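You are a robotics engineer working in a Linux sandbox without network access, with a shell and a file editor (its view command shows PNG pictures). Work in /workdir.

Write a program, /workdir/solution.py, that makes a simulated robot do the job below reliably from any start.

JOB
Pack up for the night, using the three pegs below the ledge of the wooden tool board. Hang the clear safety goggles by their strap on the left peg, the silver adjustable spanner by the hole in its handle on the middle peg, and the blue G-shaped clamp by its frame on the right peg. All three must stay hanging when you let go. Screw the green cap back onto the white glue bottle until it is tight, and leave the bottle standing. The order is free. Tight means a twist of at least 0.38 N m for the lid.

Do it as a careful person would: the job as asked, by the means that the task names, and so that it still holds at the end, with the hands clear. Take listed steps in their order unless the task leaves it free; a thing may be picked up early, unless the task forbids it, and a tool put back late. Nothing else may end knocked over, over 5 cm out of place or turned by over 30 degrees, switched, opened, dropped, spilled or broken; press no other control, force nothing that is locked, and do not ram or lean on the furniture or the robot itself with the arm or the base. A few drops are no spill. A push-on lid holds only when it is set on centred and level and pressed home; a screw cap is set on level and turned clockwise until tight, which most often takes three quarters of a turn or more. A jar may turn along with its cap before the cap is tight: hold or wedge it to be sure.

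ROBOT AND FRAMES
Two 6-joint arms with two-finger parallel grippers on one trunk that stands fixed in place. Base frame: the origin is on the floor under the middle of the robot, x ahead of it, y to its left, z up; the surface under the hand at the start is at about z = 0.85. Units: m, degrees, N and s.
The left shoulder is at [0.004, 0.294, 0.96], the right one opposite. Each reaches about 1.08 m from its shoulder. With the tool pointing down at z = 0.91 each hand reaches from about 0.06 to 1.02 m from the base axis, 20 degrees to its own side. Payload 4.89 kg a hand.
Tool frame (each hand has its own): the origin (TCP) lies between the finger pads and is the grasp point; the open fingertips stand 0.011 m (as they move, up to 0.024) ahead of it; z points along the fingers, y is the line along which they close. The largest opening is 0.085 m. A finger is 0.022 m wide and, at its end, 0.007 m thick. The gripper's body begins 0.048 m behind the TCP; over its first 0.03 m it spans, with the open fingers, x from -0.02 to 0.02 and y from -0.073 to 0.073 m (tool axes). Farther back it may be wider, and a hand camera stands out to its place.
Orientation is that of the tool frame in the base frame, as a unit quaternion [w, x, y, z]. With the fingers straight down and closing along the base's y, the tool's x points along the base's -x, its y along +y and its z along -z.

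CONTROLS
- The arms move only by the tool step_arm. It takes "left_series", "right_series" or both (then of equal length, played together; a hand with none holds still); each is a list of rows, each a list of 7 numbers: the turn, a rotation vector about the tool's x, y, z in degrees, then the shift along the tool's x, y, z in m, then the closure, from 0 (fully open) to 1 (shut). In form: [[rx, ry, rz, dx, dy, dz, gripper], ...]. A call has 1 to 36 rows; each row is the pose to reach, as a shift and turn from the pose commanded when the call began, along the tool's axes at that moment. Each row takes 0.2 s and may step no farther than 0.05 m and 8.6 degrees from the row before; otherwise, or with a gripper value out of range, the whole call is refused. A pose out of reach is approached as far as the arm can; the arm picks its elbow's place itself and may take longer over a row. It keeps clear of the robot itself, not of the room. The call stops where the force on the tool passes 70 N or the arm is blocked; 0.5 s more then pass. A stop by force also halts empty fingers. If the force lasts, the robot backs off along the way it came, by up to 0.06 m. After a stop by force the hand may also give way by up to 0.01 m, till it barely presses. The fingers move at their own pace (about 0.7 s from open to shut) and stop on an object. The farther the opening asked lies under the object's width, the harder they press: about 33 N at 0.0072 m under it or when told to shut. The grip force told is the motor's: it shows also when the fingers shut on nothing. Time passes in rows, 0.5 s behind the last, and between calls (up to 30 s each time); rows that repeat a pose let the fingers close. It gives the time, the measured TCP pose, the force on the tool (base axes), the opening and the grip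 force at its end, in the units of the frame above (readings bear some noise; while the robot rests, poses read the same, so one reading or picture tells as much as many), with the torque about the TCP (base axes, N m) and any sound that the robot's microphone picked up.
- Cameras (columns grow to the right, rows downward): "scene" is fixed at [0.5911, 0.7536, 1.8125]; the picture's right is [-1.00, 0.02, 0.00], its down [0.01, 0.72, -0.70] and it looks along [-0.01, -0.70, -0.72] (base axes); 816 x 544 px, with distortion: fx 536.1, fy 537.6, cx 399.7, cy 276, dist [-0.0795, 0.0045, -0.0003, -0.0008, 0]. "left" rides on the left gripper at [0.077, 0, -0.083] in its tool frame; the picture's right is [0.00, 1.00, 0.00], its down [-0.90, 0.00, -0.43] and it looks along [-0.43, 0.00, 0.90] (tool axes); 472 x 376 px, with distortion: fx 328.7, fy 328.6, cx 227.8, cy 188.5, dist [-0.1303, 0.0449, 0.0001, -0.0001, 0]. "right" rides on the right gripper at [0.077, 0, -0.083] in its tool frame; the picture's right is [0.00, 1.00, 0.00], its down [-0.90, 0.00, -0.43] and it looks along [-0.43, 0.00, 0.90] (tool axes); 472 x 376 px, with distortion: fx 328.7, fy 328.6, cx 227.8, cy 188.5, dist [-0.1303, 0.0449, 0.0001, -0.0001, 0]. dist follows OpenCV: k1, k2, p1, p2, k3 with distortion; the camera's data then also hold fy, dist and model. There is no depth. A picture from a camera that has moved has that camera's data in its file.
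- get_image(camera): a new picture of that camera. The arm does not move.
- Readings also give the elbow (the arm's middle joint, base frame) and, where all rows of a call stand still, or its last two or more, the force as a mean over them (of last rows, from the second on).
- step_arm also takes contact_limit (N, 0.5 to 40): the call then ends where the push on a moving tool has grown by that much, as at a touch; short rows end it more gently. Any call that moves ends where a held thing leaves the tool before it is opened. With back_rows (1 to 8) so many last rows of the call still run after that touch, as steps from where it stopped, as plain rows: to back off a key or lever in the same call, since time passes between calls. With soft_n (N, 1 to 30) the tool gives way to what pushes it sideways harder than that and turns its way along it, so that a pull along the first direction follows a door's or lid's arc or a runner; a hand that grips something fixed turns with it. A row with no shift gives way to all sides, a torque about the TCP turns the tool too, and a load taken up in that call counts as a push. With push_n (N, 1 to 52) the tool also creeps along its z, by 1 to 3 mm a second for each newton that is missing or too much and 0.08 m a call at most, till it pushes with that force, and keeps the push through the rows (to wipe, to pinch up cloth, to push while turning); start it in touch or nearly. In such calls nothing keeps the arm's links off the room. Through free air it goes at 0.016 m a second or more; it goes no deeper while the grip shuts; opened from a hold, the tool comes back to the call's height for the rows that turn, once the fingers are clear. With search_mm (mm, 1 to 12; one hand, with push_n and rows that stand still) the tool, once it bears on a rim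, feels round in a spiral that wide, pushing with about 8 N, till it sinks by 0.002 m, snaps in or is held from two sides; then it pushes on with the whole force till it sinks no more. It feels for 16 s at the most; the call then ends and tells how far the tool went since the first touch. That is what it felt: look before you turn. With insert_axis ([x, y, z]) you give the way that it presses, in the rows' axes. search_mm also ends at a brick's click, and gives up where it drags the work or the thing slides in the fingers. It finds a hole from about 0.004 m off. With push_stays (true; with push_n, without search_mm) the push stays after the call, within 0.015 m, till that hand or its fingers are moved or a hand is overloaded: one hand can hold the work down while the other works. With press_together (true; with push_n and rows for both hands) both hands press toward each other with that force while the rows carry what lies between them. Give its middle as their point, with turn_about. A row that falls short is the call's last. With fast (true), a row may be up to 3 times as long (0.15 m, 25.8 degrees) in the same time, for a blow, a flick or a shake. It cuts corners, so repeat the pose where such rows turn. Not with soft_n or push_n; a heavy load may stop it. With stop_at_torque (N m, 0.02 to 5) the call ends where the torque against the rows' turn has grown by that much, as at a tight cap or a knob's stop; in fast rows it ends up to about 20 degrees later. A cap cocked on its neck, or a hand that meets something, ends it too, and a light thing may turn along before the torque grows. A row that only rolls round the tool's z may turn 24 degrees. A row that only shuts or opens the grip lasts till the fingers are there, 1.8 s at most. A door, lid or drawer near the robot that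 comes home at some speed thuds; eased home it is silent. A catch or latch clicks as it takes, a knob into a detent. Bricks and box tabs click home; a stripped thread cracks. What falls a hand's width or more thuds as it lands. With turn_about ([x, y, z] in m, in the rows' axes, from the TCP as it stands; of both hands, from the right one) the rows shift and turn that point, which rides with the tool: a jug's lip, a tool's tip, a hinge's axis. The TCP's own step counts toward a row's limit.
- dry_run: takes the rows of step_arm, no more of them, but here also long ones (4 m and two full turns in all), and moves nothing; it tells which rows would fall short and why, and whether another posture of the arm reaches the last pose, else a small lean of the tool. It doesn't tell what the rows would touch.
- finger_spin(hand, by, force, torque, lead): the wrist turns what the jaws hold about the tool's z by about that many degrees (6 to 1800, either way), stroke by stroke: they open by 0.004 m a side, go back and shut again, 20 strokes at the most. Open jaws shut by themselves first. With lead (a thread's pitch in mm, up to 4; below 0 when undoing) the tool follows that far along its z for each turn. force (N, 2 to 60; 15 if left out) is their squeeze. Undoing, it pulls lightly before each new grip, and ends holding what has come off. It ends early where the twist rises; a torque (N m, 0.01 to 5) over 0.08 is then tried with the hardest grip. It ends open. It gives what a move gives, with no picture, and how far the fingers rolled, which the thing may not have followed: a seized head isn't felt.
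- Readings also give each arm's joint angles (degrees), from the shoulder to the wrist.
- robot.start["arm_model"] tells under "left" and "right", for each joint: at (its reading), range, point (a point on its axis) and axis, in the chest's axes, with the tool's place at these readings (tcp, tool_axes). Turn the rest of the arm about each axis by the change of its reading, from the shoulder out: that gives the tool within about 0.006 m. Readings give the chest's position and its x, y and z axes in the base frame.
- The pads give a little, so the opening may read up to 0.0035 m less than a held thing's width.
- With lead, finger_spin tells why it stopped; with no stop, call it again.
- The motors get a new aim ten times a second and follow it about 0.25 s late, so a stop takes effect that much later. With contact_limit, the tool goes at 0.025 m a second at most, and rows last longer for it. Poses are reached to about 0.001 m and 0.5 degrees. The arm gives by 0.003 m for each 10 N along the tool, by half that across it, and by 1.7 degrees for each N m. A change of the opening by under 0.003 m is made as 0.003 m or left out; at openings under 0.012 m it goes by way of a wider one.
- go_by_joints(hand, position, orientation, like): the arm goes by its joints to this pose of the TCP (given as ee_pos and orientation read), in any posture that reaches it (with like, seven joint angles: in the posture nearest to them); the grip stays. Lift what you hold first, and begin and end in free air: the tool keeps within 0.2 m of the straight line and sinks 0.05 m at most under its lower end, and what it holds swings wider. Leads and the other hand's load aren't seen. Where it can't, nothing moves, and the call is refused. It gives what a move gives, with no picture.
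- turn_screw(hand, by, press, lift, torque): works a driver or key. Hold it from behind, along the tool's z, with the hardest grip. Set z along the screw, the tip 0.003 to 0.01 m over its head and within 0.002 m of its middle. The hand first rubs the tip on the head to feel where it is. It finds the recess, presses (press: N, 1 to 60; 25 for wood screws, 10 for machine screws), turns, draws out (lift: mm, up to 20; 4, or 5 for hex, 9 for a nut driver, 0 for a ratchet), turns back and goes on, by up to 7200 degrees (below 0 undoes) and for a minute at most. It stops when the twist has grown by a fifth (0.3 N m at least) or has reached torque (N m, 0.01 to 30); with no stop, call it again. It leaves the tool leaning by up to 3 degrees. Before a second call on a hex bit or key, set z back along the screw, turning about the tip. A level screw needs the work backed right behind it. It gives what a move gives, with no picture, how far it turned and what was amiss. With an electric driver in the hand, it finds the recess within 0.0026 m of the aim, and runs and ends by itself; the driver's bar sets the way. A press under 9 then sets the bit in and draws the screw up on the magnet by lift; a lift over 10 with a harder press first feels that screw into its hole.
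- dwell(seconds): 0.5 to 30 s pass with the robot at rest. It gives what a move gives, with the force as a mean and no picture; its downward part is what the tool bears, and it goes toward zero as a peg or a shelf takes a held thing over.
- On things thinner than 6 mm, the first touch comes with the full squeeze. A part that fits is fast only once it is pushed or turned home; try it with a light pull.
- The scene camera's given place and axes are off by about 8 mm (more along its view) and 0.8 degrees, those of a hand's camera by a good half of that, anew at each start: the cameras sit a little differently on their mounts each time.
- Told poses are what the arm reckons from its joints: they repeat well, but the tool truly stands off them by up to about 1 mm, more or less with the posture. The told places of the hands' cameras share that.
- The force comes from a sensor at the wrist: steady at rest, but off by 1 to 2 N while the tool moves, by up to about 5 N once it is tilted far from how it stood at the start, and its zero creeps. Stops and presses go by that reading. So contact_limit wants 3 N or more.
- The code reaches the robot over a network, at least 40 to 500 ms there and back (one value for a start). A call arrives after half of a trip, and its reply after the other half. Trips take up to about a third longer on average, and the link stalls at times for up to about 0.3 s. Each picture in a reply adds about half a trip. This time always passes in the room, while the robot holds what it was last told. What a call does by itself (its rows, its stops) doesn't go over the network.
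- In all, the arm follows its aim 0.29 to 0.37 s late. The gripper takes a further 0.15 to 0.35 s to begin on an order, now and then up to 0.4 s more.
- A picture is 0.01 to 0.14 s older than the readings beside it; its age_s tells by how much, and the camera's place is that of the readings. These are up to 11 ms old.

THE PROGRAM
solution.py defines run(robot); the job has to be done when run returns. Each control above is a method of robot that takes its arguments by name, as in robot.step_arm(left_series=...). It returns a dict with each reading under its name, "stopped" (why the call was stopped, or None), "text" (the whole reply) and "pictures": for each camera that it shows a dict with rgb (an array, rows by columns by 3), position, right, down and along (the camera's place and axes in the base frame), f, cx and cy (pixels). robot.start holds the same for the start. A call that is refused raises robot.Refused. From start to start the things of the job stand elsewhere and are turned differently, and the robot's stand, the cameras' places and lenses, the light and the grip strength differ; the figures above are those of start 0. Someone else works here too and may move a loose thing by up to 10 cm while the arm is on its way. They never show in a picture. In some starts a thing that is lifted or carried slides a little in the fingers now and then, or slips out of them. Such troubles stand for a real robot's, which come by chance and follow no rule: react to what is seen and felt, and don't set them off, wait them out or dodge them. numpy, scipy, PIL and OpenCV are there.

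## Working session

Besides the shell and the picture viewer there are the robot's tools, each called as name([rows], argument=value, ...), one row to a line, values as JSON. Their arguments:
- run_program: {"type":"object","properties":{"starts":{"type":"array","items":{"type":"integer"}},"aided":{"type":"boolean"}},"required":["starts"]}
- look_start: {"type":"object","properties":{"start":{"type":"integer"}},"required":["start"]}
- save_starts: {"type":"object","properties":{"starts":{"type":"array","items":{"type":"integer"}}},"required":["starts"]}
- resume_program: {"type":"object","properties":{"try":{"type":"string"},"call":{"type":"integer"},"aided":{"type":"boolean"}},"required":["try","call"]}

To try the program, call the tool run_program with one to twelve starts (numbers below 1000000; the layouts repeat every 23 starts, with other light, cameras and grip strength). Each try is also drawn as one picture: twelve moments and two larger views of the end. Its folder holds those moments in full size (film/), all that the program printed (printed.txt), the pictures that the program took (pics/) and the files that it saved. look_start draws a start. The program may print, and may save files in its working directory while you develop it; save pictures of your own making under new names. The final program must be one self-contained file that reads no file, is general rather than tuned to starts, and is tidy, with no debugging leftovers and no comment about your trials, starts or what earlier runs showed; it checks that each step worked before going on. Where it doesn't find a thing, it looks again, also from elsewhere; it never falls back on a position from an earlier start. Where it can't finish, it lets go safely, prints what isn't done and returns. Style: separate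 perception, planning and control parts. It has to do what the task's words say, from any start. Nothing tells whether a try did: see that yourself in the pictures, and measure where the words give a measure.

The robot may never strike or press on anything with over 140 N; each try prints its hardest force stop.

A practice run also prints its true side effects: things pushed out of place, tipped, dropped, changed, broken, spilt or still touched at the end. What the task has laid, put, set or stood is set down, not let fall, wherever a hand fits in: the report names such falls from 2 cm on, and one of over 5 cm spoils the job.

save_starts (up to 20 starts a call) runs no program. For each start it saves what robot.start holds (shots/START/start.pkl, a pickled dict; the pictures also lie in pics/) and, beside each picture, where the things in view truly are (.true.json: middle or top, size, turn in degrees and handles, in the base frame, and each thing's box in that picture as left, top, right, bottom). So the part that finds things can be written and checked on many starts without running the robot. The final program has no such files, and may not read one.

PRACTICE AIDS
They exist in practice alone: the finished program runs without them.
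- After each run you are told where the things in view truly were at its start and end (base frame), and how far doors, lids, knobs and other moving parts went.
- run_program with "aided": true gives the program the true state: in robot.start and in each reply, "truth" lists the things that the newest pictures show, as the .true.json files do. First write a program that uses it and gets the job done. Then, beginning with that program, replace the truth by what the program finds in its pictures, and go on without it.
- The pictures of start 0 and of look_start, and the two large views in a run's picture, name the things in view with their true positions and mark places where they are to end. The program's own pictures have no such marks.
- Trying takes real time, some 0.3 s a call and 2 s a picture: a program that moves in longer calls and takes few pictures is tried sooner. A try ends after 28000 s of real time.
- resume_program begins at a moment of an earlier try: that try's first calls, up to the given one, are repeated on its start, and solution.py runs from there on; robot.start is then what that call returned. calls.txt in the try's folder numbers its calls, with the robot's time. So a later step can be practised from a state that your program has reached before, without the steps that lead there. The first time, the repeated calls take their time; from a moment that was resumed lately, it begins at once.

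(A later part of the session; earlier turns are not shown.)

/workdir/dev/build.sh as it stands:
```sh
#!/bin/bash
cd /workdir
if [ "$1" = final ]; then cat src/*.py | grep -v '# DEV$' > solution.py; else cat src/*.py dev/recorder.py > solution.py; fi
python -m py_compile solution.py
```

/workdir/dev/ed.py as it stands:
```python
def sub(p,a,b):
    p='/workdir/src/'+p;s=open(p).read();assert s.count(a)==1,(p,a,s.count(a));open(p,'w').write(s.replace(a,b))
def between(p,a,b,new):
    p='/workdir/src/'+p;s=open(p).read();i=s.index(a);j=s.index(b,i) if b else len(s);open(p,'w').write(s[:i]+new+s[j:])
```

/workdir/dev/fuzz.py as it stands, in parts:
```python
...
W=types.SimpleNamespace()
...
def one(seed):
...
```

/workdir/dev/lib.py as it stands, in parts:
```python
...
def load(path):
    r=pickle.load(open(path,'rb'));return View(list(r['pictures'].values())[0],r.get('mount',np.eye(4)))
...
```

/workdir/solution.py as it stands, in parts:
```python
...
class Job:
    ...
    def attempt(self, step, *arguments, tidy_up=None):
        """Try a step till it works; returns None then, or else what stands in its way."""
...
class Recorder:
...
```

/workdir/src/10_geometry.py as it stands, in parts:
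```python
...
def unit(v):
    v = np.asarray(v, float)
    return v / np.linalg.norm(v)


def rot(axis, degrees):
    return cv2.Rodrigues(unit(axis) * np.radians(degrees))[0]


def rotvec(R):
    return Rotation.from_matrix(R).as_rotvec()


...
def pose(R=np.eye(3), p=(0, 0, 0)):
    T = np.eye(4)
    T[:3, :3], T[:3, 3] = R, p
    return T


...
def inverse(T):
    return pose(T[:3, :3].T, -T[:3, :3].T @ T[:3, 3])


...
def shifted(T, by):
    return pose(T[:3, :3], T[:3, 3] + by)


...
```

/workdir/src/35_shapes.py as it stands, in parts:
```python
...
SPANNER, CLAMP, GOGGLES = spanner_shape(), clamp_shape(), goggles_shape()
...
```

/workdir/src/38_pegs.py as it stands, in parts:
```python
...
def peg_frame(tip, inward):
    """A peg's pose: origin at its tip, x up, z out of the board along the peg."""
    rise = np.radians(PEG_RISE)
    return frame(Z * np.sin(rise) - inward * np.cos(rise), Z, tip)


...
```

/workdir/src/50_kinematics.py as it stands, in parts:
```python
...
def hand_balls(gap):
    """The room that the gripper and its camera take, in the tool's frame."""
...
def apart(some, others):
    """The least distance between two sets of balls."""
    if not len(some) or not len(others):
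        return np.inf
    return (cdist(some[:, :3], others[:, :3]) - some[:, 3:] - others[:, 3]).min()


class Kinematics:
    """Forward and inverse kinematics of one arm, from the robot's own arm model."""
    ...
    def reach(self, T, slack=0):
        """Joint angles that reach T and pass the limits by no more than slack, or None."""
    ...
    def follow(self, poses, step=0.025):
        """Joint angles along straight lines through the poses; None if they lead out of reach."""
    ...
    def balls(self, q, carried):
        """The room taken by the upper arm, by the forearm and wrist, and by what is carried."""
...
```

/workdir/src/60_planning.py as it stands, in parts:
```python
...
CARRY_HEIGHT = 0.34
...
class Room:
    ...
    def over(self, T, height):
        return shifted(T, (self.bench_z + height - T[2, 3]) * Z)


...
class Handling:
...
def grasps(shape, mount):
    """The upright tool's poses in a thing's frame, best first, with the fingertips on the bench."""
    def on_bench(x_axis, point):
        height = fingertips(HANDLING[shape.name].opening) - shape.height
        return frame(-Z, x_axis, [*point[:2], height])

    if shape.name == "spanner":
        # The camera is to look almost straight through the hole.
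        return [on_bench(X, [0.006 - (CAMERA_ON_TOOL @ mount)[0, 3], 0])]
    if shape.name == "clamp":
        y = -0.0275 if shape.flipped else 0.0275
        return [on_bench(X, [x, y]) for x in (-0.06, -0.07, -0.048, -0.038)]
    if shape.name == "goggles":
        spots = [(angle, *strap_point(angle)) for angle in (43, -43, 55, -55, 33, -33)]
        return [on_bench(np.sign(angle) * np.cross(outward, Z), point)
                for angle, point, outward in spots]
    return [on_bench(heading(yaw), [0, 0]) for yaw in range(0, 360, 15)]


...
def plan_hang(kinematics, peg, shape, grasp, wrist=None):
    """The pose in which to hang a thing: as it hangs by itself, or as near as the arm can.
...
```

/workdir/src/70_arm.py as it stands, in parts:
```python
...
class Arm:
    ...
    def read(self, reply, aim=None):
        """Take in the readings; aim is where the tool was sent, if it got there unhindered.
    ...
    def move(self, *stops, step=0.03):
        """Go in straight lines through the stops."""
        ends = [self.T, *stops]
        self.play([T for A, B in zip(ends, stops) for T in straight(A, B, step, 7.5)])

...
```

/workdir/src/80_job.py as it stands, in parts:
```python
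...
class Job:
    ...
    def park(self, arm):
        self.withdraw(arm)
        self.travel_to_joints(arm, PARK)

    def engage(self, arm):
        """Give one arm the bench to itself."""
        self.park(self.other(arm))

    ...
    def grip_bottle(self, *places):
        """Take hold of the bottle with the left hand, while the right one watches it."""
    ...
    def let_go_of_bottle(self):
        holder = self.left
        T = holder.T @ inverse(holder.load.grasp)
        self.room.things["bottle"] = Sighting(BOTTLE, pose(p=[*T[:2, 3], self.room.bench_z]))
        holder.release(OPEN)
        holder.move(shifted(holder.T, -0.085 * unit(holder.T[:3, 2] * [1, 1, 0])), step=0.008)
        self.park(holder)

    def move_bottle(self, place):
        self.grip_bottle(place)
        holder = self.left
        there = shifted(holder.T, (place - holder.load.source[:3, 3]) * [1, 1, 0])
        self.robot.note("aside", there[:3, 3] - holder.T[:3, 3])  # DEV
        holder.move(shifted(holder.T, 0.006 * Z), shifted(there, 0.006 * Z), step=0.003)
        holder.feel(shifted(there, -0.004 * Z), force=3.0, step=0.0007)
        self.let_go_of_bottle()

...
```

```bash
cd /workdir && sed -n 292,328p src/80_job.py; cat src/70_arm.py src/50_kinematics.py
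```

```text
    def bring_to_peg(self, arm):
        """Carry the load to before its peg; returns the peg, and the pose to hang it in."""
        for _ in range(2):
            peg, hung = self.plan_for_load(arm)
            self.robot.note("hang", arm.load.shape.name, arm.hand, np.degrees(rotvec((inverse(peg) @ hung)[:3, :3])), arm.kinematics.reach(hung @ arm.load.grasp))  # DEV
            self.travel(arm, before_peg(peg, arm.load.shape, hung) @ arm.load.grasp)
            before = arm.load.grasp
            self.check_load(arm)
            if gap_between(before, arm.load.grasp)[1] < 2:
                break
        return peg, hung

    def hang(self, name):
        """Hang a thing on its peg, and see that it stays."""
        how = HANDLING[name]
        arm = next((arm for arm in self.arms if arm.load), None)
        arm = arm or self.pick_up(name, self.nearer_first(self.room.pegs[how.peg][:3, 3]))
        shape = arm.load.shape
        peg, hung = self.bring_to_peg(arm)
        try:
            if name == "spanner":
                hung = self.thread_spanner(arm, peg, hung)
            else:
                self.pass_over_peg(arm, peg, hung)
            hung = self.lower_onto_peg(arm, peg, hung)
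        except Slip:
            # With the peg through it by then, the thing may hang all the same.
            if gap_between(arm.T @ inverse(arm.load.grasp), hung)[0] > 0.045:
                raise
        arm.release(how.opening + 0.01)
        arm.move(arm.T @ pose(p=[0, 0, -0.045]), step=0.006)
        arm.move(shifted(arm.T, 0.15 * peg[:3, 2] - 0.01 * Z))
        self.check_hanging(arm, shape, hung, peg)

    def pass_over_peg(self, arm, peg, hung):
        """Pass a wide opening over the peg."""
        shape, grasp = arm.load.shape, arm.load.grasp


# ======================================================================================
# Control: one arm
# ======================================================================================

@dataclass
class Load:
    """A thing in the fingers."""

    shape: Shape
    grasp: np.ndarray           # the tool's pose in the thing's frame
    source: np.ndarray          # the thing's pose where it was taken from


class Arm:
    """Moves one arm and its fingers, and reads its sensors."""

    def __init__(self, robot, hand):
        self.robot, self.hand = robot, hand
        self.kinematics = Kinematics(robot.start, hand)
        self.mount = np.eye(4)
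        self.bias = np.zeros(3)     # from the told pose to the one that the pictures are placed by
        self.opening = OPEN
        self.load = None
        self.read(robot.start)

    def read(self, reply, aim=None):
        """Take in the readings; aim is where the tool was sent, if it got there unhindered.

        The joints stop a little off their aim, each time differently, and rows count from the
        aim. So over short moves the tool's pose T is kept as a running mean of the readings.
        """
        w, *xyz = reply[f"{self.hand}_orientation"]
        self.sensed = pose(Rotation.from_quat([*xyz, w]).as_matrix(),
                           reply[f"{self.hand}_ee_pos"] + self.bias)
        short = aim is not None and is_near(self.T, aim, 0.15, 20)
        if short and is_near(aim, self.sensed, 0.0015, 0.5):
            self.readings = min(self.readings + 1, 4)
            self.T = between(aim, self.sensed, 1 / self.readings)
        else:
            self.readings, self.T = 1, self.sensed
        self.q = np.array(reply[f"{self.hand}_joint angles"])[Kinematics.MOVING]
        self.moment = np.array(reply[f"{self.hand}_moment"])
        self.gap = reply[f"{self.hand}_finger_gap"]

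    def look(self):
        view = View(self.robot.get_image(camera=self.hand)["pictures"][self.hand], self.mount)
        change = view.tool[:3, 3] - self.sensed[:3, 3]
        self.bias, self.T, self.sensed = self.bias + change, shifted(self.T, change), view.tool
        self.robot.keep(view, self)  # DEV
        return view

    def wait(self, seconds):
        self.read(self.robot.dwell(seconds=seconds))

    def carried(self):
        """The room that the hand and its load take, in the tool's frame."""
        balls = hand_balls(self.gap)
        return np.r_[balls, placed(inverse(self.load.grasp), self.load.shape.balls)] \
            if self.load else balls

    def balls(self):
        return np.concatenate(self.kinematics.balls(self.q, self.carried()))

    def has_lost_load(self):
        return self.load is not None and self.gap < self.opening + 0.0012

    def play(self, poses, **options):
        """Take the tool through the poses, one to a row. Returns why it stopped early, or None."""
        while poses:
            rows = []
            for T in poses[:36]:
                step = inverse(self.T) @ T
                turn = np.degrees(rotvec(step[:3, :3]))
                if np.linalg.norm(turn) > 165:
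                    break
                rows.append([*turn.tolist(), *step[:3, 3].tolist(), float(1 - self.opening / OPEN)])
            aim, poses = poses[len(rows) - 1], poses[len(rows):]
            reply = self.robot.step_arm(**{f"{self.hand}_series": rows}, **options)
            self.read(reply, None if reply["stopped"] or "push_n" in options else aim)
            if self.has_lost_load():
                raise Slip(f"the {self.load.shape.name} slipped out of the fingers")
            if reply["stopped"]:
                if not options:
                    raise Setback(f"the {self.hand} arm was {reply['stopped']}")
                return reply["stopped"]
        return None

    def move(self, *stops, step=0.03):
        """Go in straight lines through the stops."""
        ends = [self.T, *stops]
        self.play([T for A, B in zip(ends, stops) for T in straight(A, B, step, 7.5)])

    def feel(self, goal, force=4.0, step=0.001):
        """Go slowly towards the goal; tells whether something was touched on the way."""
        return self.play(straight(self.T, goal, step, 2), contact_limit=force) is not None

    def follow(self, path):
        """Go along joint angles that lie close together."""
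        poses, rows = [self.kinematics.forward(q) for q in path], [self.T]
        for here, further in zip(poses, poses[1:]):
            if len(straight(rows[-1], further, 0.04, 7.5)) > 1:
                rows.append(here)
        rows.append(poses[-1])
        self.play([T for A, B in zip(rows, rows[1:]) for T in straight(A, B, 0.045, 8)])
        if np.abs(self.q - path[-1]).max() > 15:
            raise Setback(f"the {self.hand} arm did not get where it was sent")

    def grip(self, opening):
        self.opening = float(np.clip(opening, 0, OPEN))
        self.play([self.T])

    def take(self, load, opening=0.0):
        self.grip(opening)
        least, most = HANDLING[load.shape.name].widths
        if not least < self.gap < most:
            raise Setback(f"the fingers missed the {load.shape.name}")
        self.load = load

    def release(self, opening):
        """Ease the fingers off the load, then open them wide."""
        self.load = None
        self.grip(self.gap + 0.008)
        self.grip(opening)


# ======================================================================================
# Planning: the arms and the room they take
# ======================================================================================

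OPEN = 0.085
PARK = np.array([-15, -10, 85, 75, 90, 0.0])        # joint angles, out of the other arm's way
WRIST_BEHIND_TCP = 0.242


def fingertips(gap):
    """How far ahead of the TCP the fingertips stand at an opening."""
    return 0.011 + 0.057 * (np.sqrt(1 - ((gap / 2 - 0.005) / 0.057) ** 2) - 0.755)


def hand_balls(gap):
    """The room that the gripper and its camera take, in the tool's frame."""
    y, tip = gap / 2, fingertips(gap)
    finger = np.r_[*[beads([(x, y + 0.005, tip - 0.006), (x, y + 0.007, tip - 0.035)], 0.008)
                     for x in (-0.005, 0.005)],
                   beads([(0, y + 0.016, tip - 0.05), (0, 0.054, -0.075)], 0.019)]
    return np.r_[finger, finger * [1, -1, 1, 1],
                 beads([(0, -0.018, -0.068), (0, 0.018, -0.068)], 0.022),
                 beads([(0, 0, -0.115), (0, 0, -0.2)], 0.04, 0.5),
                 beads([(-0.044, 0, -0.094), (-0.044, 0, -0.108)], 0.021),
                 beads([(0.05, 0, -0.118), (0.08, 0, -0.099)], (0.012, 0.02))]


def apart(some, others):
    """The least distance between two sets of balls."""
    if not len(some) or not len(others):
        return np.inf
    return (cdist(some[:, :3], others[:, :3]) - some[:, 3:] - others[:, 3]).min()


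class Kinematics:
    """Forward and inverse kinematics of one arm, from the robot's own arm model."""

    MOVING = [0, 1, 3, 4, 5, 6]
    SEEDS = [(0, 10, 110, 120, 90, 0), (0, 30, 90, 200, 90, 0), (30, 30, 90, 110, 30, 0)]

    def __init__(self, start, hand):
        model = start["arm_model"][hand]
        chest = pose(np.array(start["chest axes"]).T, start["chest position"])
        self.zero = np.array(model["at"])[self.MOVING]
        self.limits = np.array(model["range"], float)[self.MOVING] + [2.5, -2.5]
        self.limits[2, 0], self.limits[4] = 14, (15, 165)       # away from the singular postures
        self.points = apply(chest, np.array(model["point"])[self.MOVING])
        self.axes = [unit(chest[:3, :3] @ model["axis"][i]) for i in self.MOVING]
        axes = np.array(model["tool_axes"])
        self.tool = chest @ frame(axes[2], axes[0], model["tcp"])

    def chain(self, q):
        """The tool's pose, and a point on each joint's axis with that axis."""
        R, t, points, axes = np.eye(3), np.zeros(3), [], []
        for point, axis, angle in zip(self.points, self.axes, np.radians(q - self.zero)):
            points.append(R @ point + t)
            axes.append(R @ axis)
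            turn = cv2.Rodrigues(axis * angle)[0]
            t, R = t + R @ (point - turn @ point), R @ turn
        return pose(R, t) @ self.tool, np.array(points), np.array(axes)

    def forward(self, q):
        return self.chain(q)[0]

    def solve(self, T, seed):
        """The joint angles nearest to the seed that reach T, limits aside, or None."""
        q = np.array(seed, float)
        for _ in range(30):
            F, points, axes = self.chain(q)
            error = np.r_[T[:3, 3] - F[:3, 3], 0.3 * rotvec(T[:3, :3] @ F[:3, :3].T)]
            if np.linalg.norm(error) < 1e-4:
                return q
            J = np.r_[np.cross(axes, F[:3, 3] - points).T, 0.3 * axes.T]
            step = J.T @ np.linalg.solve(J @ J.T + 1e-5 * np.eye(6), error)
            q += np.degrees(step) * min(1.0, 0.3 / np.abs(step).max())
        return None

    def allows(self, q, slack=0):
        low, high = self.limits.T
        return q is not None and ((q > low - slack) & (q < high + slack)).all()

    def reach(self, T, slack=0):
        """Joint angles that reach T and pass the limits by no more than slack, or None."""
        for seed in np.array(self.SEEDS, float):
            F, _, axes = self.chain(seed)
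            seed[5] = np.degrees(rotvec(T[:3, :3] @ F[:3, :3].T) @ axes[5])
            q = self.solve(T, seed)
            if q is not None:
                middle = self.limits.mean(1)
                q = (q - middle + 180) % 360 - 180 + middle
                if self.allows(q, slack):
                    return q
        return None

    def follow(self, poses, step=0.025):
        """Joint angles along straight lines through the poses; None if they lead out of reach."""
        path = [self.reach(poses[0])]
        for A, B in zip(poses, poses[1:]):
            for T in straight(A, B, step, 10):
                if not self.allows(path[-1]):
                    return None
                path.append(self.solve(T, path[-1]))
        return path if self.allows(path[-1]) else None

    def balls(self, q, carried):
        """The room taken by the upper arm, by the forearm and wrist, and by what is carried."""
        T, (base, shoulder, elbow, forearm, wrist, flange), _ = self.chain(q)
        centre = apply(T, [0, 0, -WRIST_BEHIND_TCP])
        upper = beads([base - 0.1 * Z, base, shoulder, elbow + shoulder - base, elbow], 0.066)
        lower = beads([elbow, forearm, wrist, wrist + 0.2 * (wrist - centre), centre,
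                       centre + 0.2 * (centre - flange), flange + 0.2 * (centre - flange)], 0.047)
        return upper, lower, placed(T, carried)
```

```bash
cd /workdir && pgrep -fa fuzz; cat > /tmp/e.py <<'EOF'
exec(open('/workdir/dev/ed.py').read())
sub('80_job.py','''        holder.move(shifted(holder.T, -0.085 * unit(holder.T[:3, 2] * [1, 1, 0])), step=0.008)
        self.park(holder)
''','''        holder.move(shifted(holder.T, -0.085 * unit(holder.T[:3, 2] * [1, 1, 0])), step=0.008)
        self.engage(holder)
        self.park(holder)
''')
sub('80_job.py','''        self.grip_bottle(place)
        holder = self.left
''','''        holder = self.left
        self.grip_bottle(place)
        self.engage(holder)
''')
EOF
python3 /tmp/e.py && dev/build.sh && cat > /tmp/g.py <<'EOF'
import sys;sys.argv=sys.argv[:1]
exec(open('/workdir/dev/fuzz.py').read())
_pp=plan_pick
for seed in (30,160,286):
    one(seed)
    job=W.job;room=job.room
    for n,t in room.things.items(): print(n,np.round(t.middle,3),round(np.degrees(np.arctan2(t.T[1,0],t.T[0,0]))))
    s=room.things['clamp']
    for arm in job.arms:
        for rank,g in enumerate(grasps(s.shape,arm.mount)):
            T=s.T@g;path=arm.kinematics.follow([room.over(T,CARRY_HEIGHT),T])
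            if path is None:
                print(arm.hand,rank,'unreach',np.round(T[:3,3],3),arm.kinematics.reach(T,60),arm.kinematics.reach(room.over(T,CARRY_HEIGHT),60));continue
            out={}
            for n,t in room.things.items():
                if n=='clamp':continue
                out[n]=[round(1000*min(apart(arm.kinematics.balls(q,hand_balls(0.046))[k],t.balls) for q in path)) for k in range(3)]
            out['self']=round(1000*min(apart(*arm.kinematics.balls(q,hand_balls(0.046))[::2]) for q in path))
            print(arm.hand,rank,out,np.round(T[:3,3],3),np.round(path[0]),np.round(path[-1]))
EOF
python3 /tmp/g.py 2>&1 | cut -c1-260
```

```text
30 FAIL -0.05 -0.05 gol173 r0,y0 spl116 r5,y0 clr-31 <<there is no room for the fingers round the clamp>> clr-31 <<there is no room for the fingers round the clamp>> clr-31 <<there is no room for the fingers round the clamp>> clr-31 <<there is no room for the 
clamp [ 0.292 -0.476  0.86 ] 117
bottle [ 0.422 -0.266  0.939] 0
left 0 unreach [ 0.237 -0.462  0.872] [70.1056 69.3761 19.9673 89.3401 89.9983  7.3818] None
left 1 unreach [ 0.241 -0.471  0.872] [70.0236 74.4564  9.644  84.0986 89.9981  7.2998] None
left 2 unreach [ 0.231 -0.452  0.872] [70.2062 65.4857 27.7549 93.2373 89.9983  7.4824] None
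left 3 unreach [ 0.227 -0.443  0.872] [70.2921 62.9    32.8726 95.7692 89.9983  7.5683] None
right 0 {'bottle': [165, 202, 170], 'self': -40} [ 0.237 -0.462  0.872] [-61. -49. 109.  61.  90.   2.] [-61. -59. 158. 100.  90.   2.]
right 1 {'bottle': [164, 205, 175], 'self': -31} [ 0.241 -0.471  0.872] [-61. -47. 109.  62.  90.   2.] [-61. -55. 158. 103.  90.   2.]
right 2 {'bottle': [165, 198, 166], 'self': -50} [ 0.231 -0.452  0.872] [-61. -50. 109.  59.  90.   2.] [-61. -63. 159.  96.  90.   2.]
right 3 {'bottle': [165, 196, 162], 'self': -58} [ 0.227 -0.443  0.872] [-61. -51. 110.  58.  90.   2.] [-61. -67. 159.  92.  90.   2.]
160 FAIL -0.05 0.0 gol62 r0,y0 spr60 moved spl168 r8,y0 clr-52 <<there is no room for the fingers round the clamp>> clr-52 <<there is no room for the fingers round the clamp>> clr-52 <<there is no room for the fingers round the clamp>> clr-52 <<there is no roo
clamp [ 0.282 -0.41   0.86 ] 127
bottle [ 0.331 -0.309  0.939] 0
left 0 unreach [ 0.225 -0.406  0.872] [ 69.5014  55.2605  47.678  102.949   89.9991  16.6798] None
left 1 unreach [ 0.231 -0.414  0.872] [ 69.3058  56.9297  44.4721 101.4125  89.9991  16.4842] None
left 2 unreach [ 0.218 -0.396  0.872] [ 69.742   53.3784  51.2669 104.6558  89.9991  16.9204] None
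left 3 unreach [ 0.212 -0.388  0.872] [ 69.9475  51.8932  54.0793 105.983   89.9991  17.1259] None
right 0 {'bottle': [85, 82, 39], 'self': -58} [ 0.225 -0.406  0.872] [-49. -52. 110.  58.  90.   4.] [-49. -68. 159.  91.  90.   4.]
right 1 {'bottle': [84, 83, 41], 'self': -52} [ 0.231 -0.414  0.872] [-49. -51. 110.  59.  90.   4.] [-49. -64. 159.  94.  90.   4.]
right 2 {'bottle': [85, 81, 38], 'self': -63} [ 0.218 -0.396  0.872] [-48. -53. 109.  57.  90.   5.] [-48. -72. 159.  87.  90.   5.]
right 3 {'bottle': [86, 82, 39], 'self': -64} [ 0.212 -0.388  0.872] [-48. -54. 109.  55.  90.   5.] [-48. -75. 159.  84.  90.   5.]
286 FAIL -0.05 0.0 gol52 r0,y0 spr71 r-8,y0 r0,y0 clr9 moved clr-48 <<there is no room for the fingers round the clamp>> clr-48 <<there is no room for the fingers round the clamp>> clr-48 <<there is no room for the fingers round the clamp>> clr-48 <<there is n
clamp [ 0.285 -0.387  0.86 ] 140
bottle [ 0.421 -0.272  0.939] 0
left 0 unreach [ 0.228 -0.395  0.872] [ 69.082   53.523   51.0528 104.5801  90.0035  28.6163] None
left 1 unreach [ 0.236 -0.401  0.872] [ 68.7512  54.8974  48.4332 103.335   90.0035  28.2856] None
left 2 unreach [ 0.219 -0.387  0.872] [ 69.488   51.9562  54.0207 105.9812  90.0035  29.0223] None
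left 3 unreach [ 0.211 -0.381  0.872] [ 69.8332  50.6985  56.3898 107.0931  90.0034  29.3676] None
right 0 {'bottle': [186, 162, 128], 'self': -58} [ 0.228 -0.395  0.872] [-44. -51. 110.  59.  90.  -3.] [-44. -66. 159.  93.  90.  -3.]
right 1 {'bottle': [186, 159, 124], 'self': -48} [ 0.236 -0.401  0.872] [-43. -50. 110.  60.  90.  -3.] [-43. -62. 159.  97.  90.  -3.]
right 2 {'bottle': [185, 165, 133], 'self': -69} [ 0.219 -0.387  0.872] [-44. -53. 110.  57.  90.  -3.] [-44. -70. 159.  88.  90.  -3.]
right 3 {'bottle': [185, 169, 137], 'self': -73} [ 0.211 -0.381  0.872] [-44. -54. 109.  56.  90.  -4.] [-44. -74. 159.  84.  90.  -4.]
```

```bash
cd /workdir && pkill -f dev/fuzz.py; cat src/35_shapes.py src/40_measure.py; cat > /tmp/g2.py <<'EOF'
import sys;sys.argv=sys.argv[:1]
exec(open('/workdir/dev/fuzz.py').read())
st=pickle.load(open(f'/workdir/shots/0/start.pkl','rb'))
K=Kinematics(st,'right');print(K.limits)
for dx in (-0.05,0,0.05):
  for dy in (-0.05,0,0.05):
    peg=peg_frame([0.971+dx,dy-0.25,1.2275],X)
    g=grasps(CLAMP,np.eye(4))[0]
    for turn in (0,180):
        G=g@pose(rot(Z,turn));h=plan_hang(K,peg,CLAMP,G)
        print(dx,dy,turn,None if h is None else (np.round(np.degrees(rotvec((inverse(peg)@h)[:3,:3]))),np.round(K.reach(h@G))))
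EOF
python3 /tmp/g2.py
```

```text
# ======================================================================================
# Perception: what the things look like
#
# A thing that is to hang has its origin where the peg's axis will pass. Its x axis points
# up when it hangs, and its z axis up when it lies. Cap and bottle have theirs underneath.
# ======================================================================================

@dataclass
class Patch:
    """A flat piece of a thing, at height z, that stands out from a rim round it in a cue."""

    cue: object
    corners: np.ndarray
    z: float = 0.0
    rim: float = 0.009
    weight: float = 1.0


@dataclass
class Shape:
    name: str
    height: float               # of its origin over the bench when it rests there
    patches: list               # to find it by
    outline: Outline            # to measure it by, in this cue:
    cue: object
    balls: np.ndarray           # the room it takes: rows of x, y, z, radius
    round: bool = False
    two_faced: bool = False     # it looks different when it lies on its other face
    flipped: bool = False

    def mirrored(self):
        flip = np.array([1, -1, 1, 1])
        outline = replace(self.outline, points=self.outline.points * flip[:3],
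                          outward=self.outline.outward * flip[:3])
        return replace(self, outline=outline, balls=self.balls * flip, flipped=True,
                       patches=[replace(p, corners=p.corners * flip[:2]) for p in self.patches])


def beads(points, radius, spacing=0.7):
    """Balls along a polyline; the radius may differ from point to point."""
    rows = np.c_[np.asarray(points, float), np.broadcast_to(radius, len(points))]
    run = np.r_[0, np.cumsum(np.linalg.norm(np.diff(rows[:, :3], axis=0), axis=1))]
    at = np.linspace(0, run[-1], int(run[-1] / (spacing * rows[:, 3].mean())) + 2)
    return np.stack([np.interp(at, run, column) for column in rows.T], -1)


def placed(T, balls):
    return np.c_[apply(T, balls[:, :3]), balls[:, 3]]


def level(points, z=0.0):
    return np.c_[points, np.broadcast_to(z, len(points))]


HOLE = Outline.disc(0.00575, centre=(0, 0, 0.004))
HANDLE = np.r_[[(-0.128, -0.012), (-0.093, -0.009)], arc((0, 0), (0.0125, 0.0114), -90, 90),
               [(-0.093, 0.009), (-0.128, 0.012)]]


def spanner_shape():
    head = [(-0.138, 0.015), (-0.155, 0.022), (-0.168, 0.029), (-0.183, 0.026), (-0.194, 0.014),
            (-0.169, 0.005), (-0.170, -0.007), (-0.198, 0.002), (-0.197, -0.005),
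            (-0.183, -0.020), (-0.163, -0.027), (-0.136, -0.022), (-0.130, -0.012)]
    body = np.r_[HANDLE, head]
    outline = Outline.along(body, 0.003) + HOLE.inverted()
    balls = np.r_[beads([(0, 0, 0), (-0.13, 0, 0)], 0.012),
                  beads(level(arc((-0.165, 0), 0.019, 0, 360)), 0.012)]
    return Shape("spanner", 0.005, [Patch(coolness, body)], outline, contrast, balls,
                 two_faced=True)


def clamp_shape():
    def side(radius):
        return np.r_[[(radius - 0.0105, -0.031)], arc((-0.0105, 0.0005), radius, 0, 90),
                     arc((-0.0805, 0.0005), radius, 90, 180), [(-0.0805 - radius, -0.031)]]

    outline = Outline.along(side(0.038), 0.004) + Outline.along(side(0.016)[::-1], 0.004)
    balls = np.r_[beads(level(side(0.027)), 0.013),
                  beads([(-0.045, -0.0325, 0), (-0.165, -0.0325, 0)], 0.008),
                  beads([(-0.165, -0.06, 0), (-0.165, 0.003, 0)], 0.006)]
    screw = np.array([(-0.128, -0.0285), (-0.161, -0.0285), (-0.161, 0), (-0.168, 0),
                      (-0.168, -0.058), (-0.161, -0.058), (-0.161, -0.0365), (-0.128, -0.0365)])
    patches = [Patch(blueness, np.r_[side(0.038), side(0.016)[::-1]]),
               Patch(coolness, screw, rim=0.006, weight=0.3)]
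    return Shape("clamp", 0.01, patches, outline, blueness, balls, two_faced=True)


def strap_point(angle):
    """The middle of the goggles' strap and its way out of the loop, 0 degrees at the back."""
    c, s = np.cos(np.radians(angle)), np.sin(np.radians(angle))
    point = np.array([0.066 * c - 0.058, 0.081 * s, 0.024 * (1 - c)])
    return point, unit([0.081 * c, 0.066 * s, 0])


def goggles_shape():
    middle, outward = map(np.array, zip(*[strap_point(a) for a in range(-100, 101, 4)]))
    strap = np.r_[middle + 0.003 * outward, (middle - 0.003 * outward)[::-1]][:, :2]
    lens = np.r_[arc((-0.075, 0), (0.075, 0.074), 100, 260),
                 arc((-0.082, 0), (0.024, 0.066), 260, 100)]
    balls = np.r_[beads(middle, 0.011),
                  *[beads(level(arc((-0.075, 0), (0.055, 0.064), 100, 260), z), 0.022)
                    for z in (0.01, 0.045)]]
    return Shape("goggles", 0.01, [Patch(blueness, strap, 0.008), Patch(coolness, lens, 0.055)],
                 Outline(middle, outward, ridge=True), strap_cue, balls)


def disc_corners(radius):
    return circle(radius)[:, :2]


SPANNER, CLAMP, GOGGLES = spanner_shape(), clamp_shape(), goggles_shape()
CAP_RADIUS, CAP_HEIGHT, NECK_HEIGHT, CLOSED_HEIGHT = 0.015, 0.016, 0.168, 0.172
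CAP = Shape("cap", 0.0, [Patch(greenness, disc_corners(CAP_RADIUS), 0.014)],
            Outline.disc(0.0143, centre=(0, 0, CAP_HEIGHT)), greenness,
            np.array([[0, 0, 0.008, 0.017]]), round=True)
BOTTLE = Shape("bottle", 0.0,
               [Patch(darkness, disc_corners(0.0105), NECK_HEIGHT, 0.004),
                Patch(greenness, disc_corners(0.03), 0.05, 0.02),
                Patch(greenness, disc_corners(0.03), 0.09, 0.02)],
               Outline.disc(0.01075, centre=(0, 0, NECK_HEIGHT)), darkness,
               np.r_[beads([(0, 0, 0.01), (0, 0, 0.112)], 0.031, 0.4),
                     beads([(0, 0, 0.13), (0, 0, 0.158)], (0.022, 0.016), 0.4)], round=True)


# ======================================================================================
# Perception: finding things
# ======================================================================================

CELL = 0.003


@dataclass
class Sighting:
    shape: Shape
    T: np.ndarray
    score: float = 0.0

    @property
    def balls(self):
        return placed(self.T, self.shape.balls)

    @property
    def middle(self):
        return self.balls[:, :3].mean(0)

    def is_like(self, other):
        return self.shape.flipped == other.shape.flipped and is_near(self.T, other.T, 0.05, 40)


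def top_view(views, cue, grid, z):
    """A cue on a level plane: its mean over the views that show each cell."""
    points = np.dstack([grid, np.full(grid.shape[:2], z)])
    total, count = np.zeros((2, *grid.shape[:2]), np.float32)
    for view in views:
        seen = view.shows(points)
        total += seen * view.sample(view.image(cue), points)
        count += seen
    mean = total / np.maximum(count, 1)
    return np.where(count > 0, mean, np.median(mean[count > 0]) if count.any() else 0)


def patch_scores(image, patch, angle):
    """For each cell: how well the image correlates with the patch, put there at that angle."""
    corners = patch.corners @ rot(Z, angle)[:2, :2].T / CELL
    rim = round(patch.rim / CELL)
    half = int(np.abs(corners).max()) + rim + 2
    fine = np.zeros((4 * (2 * half + 1),) * 2, np.uint8)
    cv2.fillPoly(fine, [np.int32(np.round((corners + half + 0.5) * 4 - 0.5))], 255)
    inside = cv2.resize(fine, (2 * half + 1,) * 2, interpolation=cv2.INTER_AREA) / np.float32(255)
    support = cv2.dilate(inside, cv2.getStructuringElement(cv2.MORPH_ELLIPSE, (2 * rim + 1,) * 2))
    support /= support.sum()
    template = inside - (inside * support).sum()
    template /= np.sqrt((template ** 2 * support).sum())
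    mean, square, match = (cv2.filter2D(i, -1, k) for i, k in
                           ((image, support), (image ** 2, support), (image, template * support)))
    return match / np.sqrt(np.maximum(square - mean ** 2, 0) + 0.05 ** 2)


def search(views, shape, bench_z, low, high, count=5):
    """The likeliest poses of a thing on the bench, between the corners low and high."""
    grid = np.dstack(np.meshgrid(*(np.arange(a - 0.15, b + 0.15, CELL) for a, b in zip(low, high))))
    allowed = ((grid >= low) & (grid <= high)).all(-1)
    z = bench_z + shape.height
    images = [top_view(views, p.cue, grid, z + p.z).astype(np.float32) for p in shape.patches]
    found = []
    for face in [shape, shape.mirrored()] if shape.two_faced else [shape]:
        for angle in [0] if shape.round else range(0, 360, 5):
            scores = allowed * np.average([patch_scores(image, patch, angle)
                                           for image, patch in zip(images, face.patches)],
                                          0, [patch.weight for patch in face.patches])
            for _ in range(2):
                spot = grid[np.unravel_index(scores.argmax(), scores.shape)]
                found.append(Sighting(face, pose(rot(Z, angle), [*spot, z]), scores.max()))
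                scores[np.abs(grid - spot).max(-1) < 0.05] = 0
    distinct = []
    for sighting in sorted(found, key=lambda sighting: -sighting.score):
        if not any(sighting.is_like(other) for other in distinct):
            distinct.append(sighting)
        if len(distinct) == count:
            break
    return distinct


# ======================================================================================
# Perception: measuring things that have been found
# ======================================================================================

def measure_on_bench(views, sighting):
    """The sighting made exact; its score is now the share of its outline that was seen."""
    shape = sighting.shape
    pivot = pose(p=sighting.middle)
    T, share = fit_outline(views, shape.cue, shape.outline, sighting.T,
                           [0.006, 0.006, 0, 0, 0, 0 if shape.round else 6], (12, 6, 3, 3), pivot)
    return Sighting(shape, T, share)


def locate(views, shape, bench_z, low, high):
    """The best sighting of a thing between two corners, scored by its look and by its outline."""
    sightings = []
    for rough in search(views, shape, bench_z, low, high):
        exact = measure_on_bench(views, rough)
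        sightings.append(replace(exact, score=rough.score + exact.score / 2))
    return max(sightings, key=lambda sighting: sighting.score)


def measure_in_hand(view, shape, grasp):
    """The tool's pose in the frame of the thing it holds, and the share of the outline seen.

    Between the pads a thing can slide along them, and swing about the line that they close along.
    """
    if shape.name == "spanner":
        # Its polished edges mirror whatever is round them; the hole is what can be trusted.
        outline, slack, reaches = HOLE, [0.004, 0.001, 0, 0, 3, 0], (6, 3, 2)
    else:
        outline, slack, reaches = shape.outline, [0.004, 0.001, 0.002, 0.5, 3, 1], (20, 10, 5, 3, 3)
    pads = view.tool @ pose(p=[0, 0, 0.018])
    slips = itertools.product(np.arange(-0.028, 0.0121, 0.004), (0, -12, 12, -24, 24))
    best = (grasp, 0)
    for slide, swing in sorted(slips, key=lambda slip: abs(slip[0]) + 0.001 * abs(slip[1])):
        slip = pads @ pose(rot(Y, swing), slide * X) @ inverse(pads)
        guess = slip @ view.tool @ inverse(grasp)
        T, share = fit_outline([view], shape.cue, outline, guess, slack, reaches, pads)
        if share > best[1] and gap_between(T, guess)[1] < 12:
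            best = inverse(T) @ view.tool, share
        if best[1] > 0.85:
            break
    return best


def spanner_unmoved(before, after, grasp, depth):
    """Whether the held spanner looks the same in two views: a swing changes what it mirrors.

    What a peg hides that stands out of the hole by depth is left out.
    """
    ring = [arc((0, 0), radius, -110, 110) for radius in np.arange(0.009, 0.015, 0.0005)]
    handle = 0.001 * np.array(list(itertools.product(range(-50, -12), range(-8, 9))))
    points = apply(inverse(grasp), level(np.concatenate([*ring, handle])))
    peg = apply(after.tool @ inverse(grasp), np.outer(np.linspace(0, depth + 0.002, 12), Z))
    hidden = (cdist(after.project(apply(after.tool, points)), after.project(peg))
              < (PEG_RADIUS + 0.001) * after.K[0, 0] / after.depth(peg)).any(1)
    looks = [view.sample(view.image(lightness), apply(view.tool, points[~hidden]))
             for view in (before, after)]
    return np.corrcoef(looks)[0, 1] > 0.72


def measure_peg(views, peg):
    """A peg's pose from close by."""
    pixels = []
    for view in views:
        expected = view.project(peg[:3, 3])
        radius = PEG_RADIUS * view.K[0, 0] / view.depth(peg[:3, 3])
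        dots = [d for d in grey_dots(view, radius) if np.linalg.norm(d - expected) < 2 * radius]
        pixels.append(dots[0] if dots else expected)
    start = pose(peg[:3, :3], triangulate(views, pixels)[0])
    T, share = fit_outline(views, coolness, PEG_TIP, start, [0.003] * 3 + [0] * 3, (6, 3, 2))
    if share < 0.5:
        raise Setback("the peg's tip is not to be seen")
    return T


def measure_hanging(view, shape, T):
    """Where a thing hangs, or swings, that was let go at T; and the share of its outline seen."""
    fits = [fit_outline([view], shape.cue, shape.outline, T @ pose(rot(Z, swing)),
                        [0.002, 0.003, 0.006, 6, 6, 6], (16, 8, 4, 3, 3))
            for swing in (0, 8, -8, 16, -16)]
    return max(fits, key=lambda fit: fit[1])
[[-167.5  167.5]
 [ -92.5  109.5]
 [  14.   161.5]
 [ -63.5  270.5]
 [  15.   165. ]
 [-172.5  172.5]]
-0.05 -0.05 0 (array([ 0., -3., -9.]), array([   2.,   45.,   73.,  206.,   92., -171.]))
-0.05 -0.05 180 (array([ 0., -3., -4.]), array([  2.,  45.,  74., 206.,  92.,   4.]))
-0.05 0 0 (array([ 0., -3., -9.]), array([   6.,   46.,   70.,  205.,   96., -171.]))
-0.05 0 180 (array([ 0., -3., -4.]), array([  6.,  46.,  71., 205.,  96.,   4.]))
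-0.05 0.05 0 (array([ 0., -3., -9.]), array([  11.,   49.,   66.,  202.,  101., -171.]))
-0.05 0.05 180 (array([ 0., -3., -4.]), array([ 10.,  49.,  66., 203., 100.,   4.]))
0 -0.05 0 (array([ 0., -3., -9.]), array([   2.,   51.,   61.,  200.,   92., -171.]))
0 -0.05 180 (array([ 0., -3., -4.]), array([  1.,  51.,  61., 201.,  91.,   4.]))
0 0 0 (array([ 0., -3., -9.]), array([   6.,   53.,   57.,  198.,   96., -171.]))
0 0 180 (array([ 0., -3., -4.]), array([  6.,  53.,  58., 199.,  96.,   4.]))
0 0.05 0 (array([ 0., -3., -9.]), array([  10.,   56.,   53.,  196.,  100., -171.]))
0 0.05 180 (array([ 0., -3., -4.]), array([ 10.,  55.,  53., 197.,  99.,   4.]))
0.05 -0.05 0 (array([ 0., -3., -9.]), array([   2.,   59.,   46.,  193.,   92., -171.]))
0.05 -0.05 180 (array([ 0., -3., -4.]), array([  1.,  59.,  46., 193.,  91.,   4.]))
0.05 0 0 (array([ 0., -3., -9.]), array([   6.,   61.,   41.,  191.,   96., -171.]))
0.05 0 180 (array([ 0., -3., -4.]), array([  5.,  61.,  42., 191.,  95.,   4.]))
0.05 0.05 0 (array([ 0., -3., -9.]), array([   9.,   65.,   35.,  187.,   99., -171.]))
0.05 0.05 180 (array([ 0., -3., -4.]), array([  9.,  64.,  36., 188.,  99.,   4.]))
```

```bash
cd /workdir && cat > /tmp/e.py <<'EOF'
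exec(open('/workdir/dev/ed.py').read())
sub('60_planning.py','''        return [on_bench(X, [x, y]) for x in (-0.06, -0.07, -0.048, -0.038)]
''','''        return [on_bench(way, [x, y]) for way in (X, -X) for x in (-0.06, -0.07, -0.048, -0.038)]
''')
EOF
python3 /tmp/e.py && dev/build.sh && cat >> solution.py <<'EOF'

_grasps = grasps
def grasps(shape, mount):
    g = _grasps(shape, mount)
    return g[4:] if shape.name == "clamp" else g
def run(robot):
    robot = Recorder(robot)
    job = Job(robot)
    job.attempt(job.survey)
    print(job.attempt(job.hang, "clamp", tidy_up=job.recover))
EOF
cat src/30_fit.py | sed -n 1,110p; cat dev/summ.py; ls -d runs/* 2>/dev/null | tail -3; ls | head -30
```

```text
# ======================================================================================
# Perception: colour cues and outline fitting
# ======================================================================================

def log_colours(view, blur=0.7):
    return np.log(cv2.GaussianBlur(view.rgb.astype(np.float32), (0, 0), blur) + 10)


def coolness(view, blur=0.7):
    """Blue against red: below 0 on wood, near 0 on bare metal, far above 0 on blue paint."""
    colours = log_colours(view, blur)
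    return colours[..., 2] - colours[..., 0]


def blueness(view):
    colours = log_colours(view)
    return np.clip(colours[..., 2] - colours[..., :2].max(-1) + 0.2, 0, 0.5) * 2


def greenness(view):
    colours = log_colours(view)
    return np.clip(colours[..., 1] - np.maximum(colours[..., 0], colours[..., 2] - 0.1) + 0.1,
                   0, 0.4) * 2.5


def lightness(view):
    return log_colours(view).mean(-1)


def darkness(view):
    return -lightness(view)


def strap_cue(view):
    """Bands that are both bluer than what lies round them and darker in red."""
    def stands_out(image):
        return cv2.morphologyEx(image, cv2.MORPH_TOPHAT, np.ones((61, 61), np.uint8))

    both = np.minimum(stands_out(coolness(view)), stands_out(-log_colours(view)[..., 0]))
    return np.clip(both - 0.15, 0, 0.3) / 0.3


def contrast(view):
    """Two channels in which a metal's edge shows, be it by lightness or by colour."""
    return np.dstack([lightness(view), 3 * coolness(view)])


@dataclass
class Outline:
    """Points on a thing's edge in its own frame, and the way out of the thing at each."""

    points: np.ndarray
    outward: np.ndarray
    ridge: bool = False         # the points run along the middle of a band instead

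    @classmethod
    def along(cls, corners, spacing, z=0.0):
        """The outline along a polyline that has the thing to its left."""
        corners = np.asarray(corners, float)
        run = np.r_[0, np.cumsum(np.linalg.norm(np.diff(corners, axis=0), axis=1))]
        at = np.arange(spacing / 2, run[-1], spacing)
        points = np.stack([np.interp(at, run, c) for c in corners.T], -1)
        way = np.diff(corners, axis=0)[np.searchsorted(run, at) - 1]
        way /= np.linalg.norm(way, axis=1, keepdims=True)
        return cls(np.c_[points, np.full(len(at), z)], np.c_[way[:, 1], -way[:, 0], 0 * at])

    @classmethod
    def disc(cls, radius, count=36, centre=(0, 0, 0)):
        return cls(circle(radius, count, centre), circle(1, count))

    def __add__(self, other):
        return Outline(np.r_[self.points, other.points], np.r_[self.outward, other.outward])

    def inverted(self):
        return Outline(self.points, -self.outward)


def edge_strength(image, pixels, normals, offsets, ridge):
    """How strong an edge, or a ridge, lies across each normal at each offset (pixels) along it.

    In an image of one channel only a fall is an edge; in one of several, any change.
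    """
    def at(shift):
        grid = pixels[:, None] + normals[:, None] * (offsets + shift)[:, None]
        return cv2.remap(image, grid.astype(np.float32), None, cv2.INTER_LINEAR,
                         borderMode=cv2.BORDER_REPLICATE)

    if ridge:
        shifts = np.arange(-24, 24.1, 1.0)
        return sum(at(shift) * np.exp(-(shift / 10) ** 2) for shift in shifts) / 5
    fall = at(-1.0) - at(1.0)
    return np.linalg.norm(fall, axis=-1) if image.ndim == 3 else np.maximum(fall, 0)


def seen_outline(view, outline, T):
    """The pixels of an outline at pose T and its normals there."""
    pixels = view.project(apply(T, outline.points))
    along = view.project(apply(T, outline.points + 1e-4 * np.cross(Z, outline.outward))) - pixels
    out = view.project(apply(T, outline.points + 1e-4 * outline.outward)) - pixels
    normals = along[:, ::-1] * [1, -1]
    normals *= np.sign((normals * out).sum(1))[:, None]
    return pixels, normals / np.maximum(np.linalg.norm(normals, axis=1, keepdims=True), 1e-12)


def tempered(misses, scale):
    """Misses for a least squares fit in which those far above the scale hardly count."""
    return np.sign(misses) * scale * np.sqrt(np.log1p((misses / scale) ** 2))

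import sys,glob,re,numpy as np
def nums(s): return [float(x) for x in re.findall(r'-?\d+\.?\d*(?:e-?\d+)?',s)]
for d in sorted(glob.glob(f'/workdir/runs/{sys.argv[1]}*')):
    out=[];st={};tw=[];tu=0
    for l in open(d+'/log.txt'):
        w=l.split();k=w[3];rest=' '.join(w[4:]);n=nums(rest)
        if k=='still':
            if n[0]<0.7: out.append(f'[{w[2]} still {w[4][:2]} {n[0]:.2f}]')
        elif k=='inhand':
            if n[0]<0.85 or max(map(abs,n[1:4]))>0.003 or max(map(abs,n[4:7]))>3: out.append(f'[{w[2]} inh {w[4][:2]} {n[0]:.2f} {n[1]*1e3:.0f},{n[2]*1e3:.0f},{n[3]*1e3:.0f} r{n[5]:.0f},{n[6]:.0f}]')
        elif k=='took': out.append(f'{w[4][:2]}{n[0]*1e3:.1f}')
        elif k=='went': out.append(f'went{n[0]*1e3:.0f}/{n[1]*1e3:.1f}')
        elif k=='graze': out.append('gz')
        elif k=='lowered': out.append(f'low({n[0]*1e3:.0f},{n[1]*1e3:.0f},{n[2]*1e3:.0f})')
        elif k=='hanging': out.append(f'H{n[0]:.2f}/{n[3]*1e3:.0f} |')
        elif k=='seat': out.append(f'seat{n[2]*1e3:.0f}')
        elif k=='searched': out.append(f'srch({n[0]*1e3:.0f},{n[1]*1e3:.0f},{n[2]*1e3:.0f})')
        elif k=='turned': tu=n[0]
        elif k=='twist': tw.append(n[0])
        elif k=='aside': out.append(f'aside{np.hypot(n[0],n[1])*1e3:.0f}')
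        elif k in('SETBACK','sound'): out.append(f'<<{w[0]} {w[2]} {rest[:50]}>>')
    print(d.split('_')[-1],' '.join(out),f'turn{tu:.0f}',f'tw{len(tw)}:{max(tw+[0]):.2f}')
runs/033_start745
runs/033_start864
runs/033_start960
__pycache__
dev
pics
runs
shots
solution.py
src
start0
v
```

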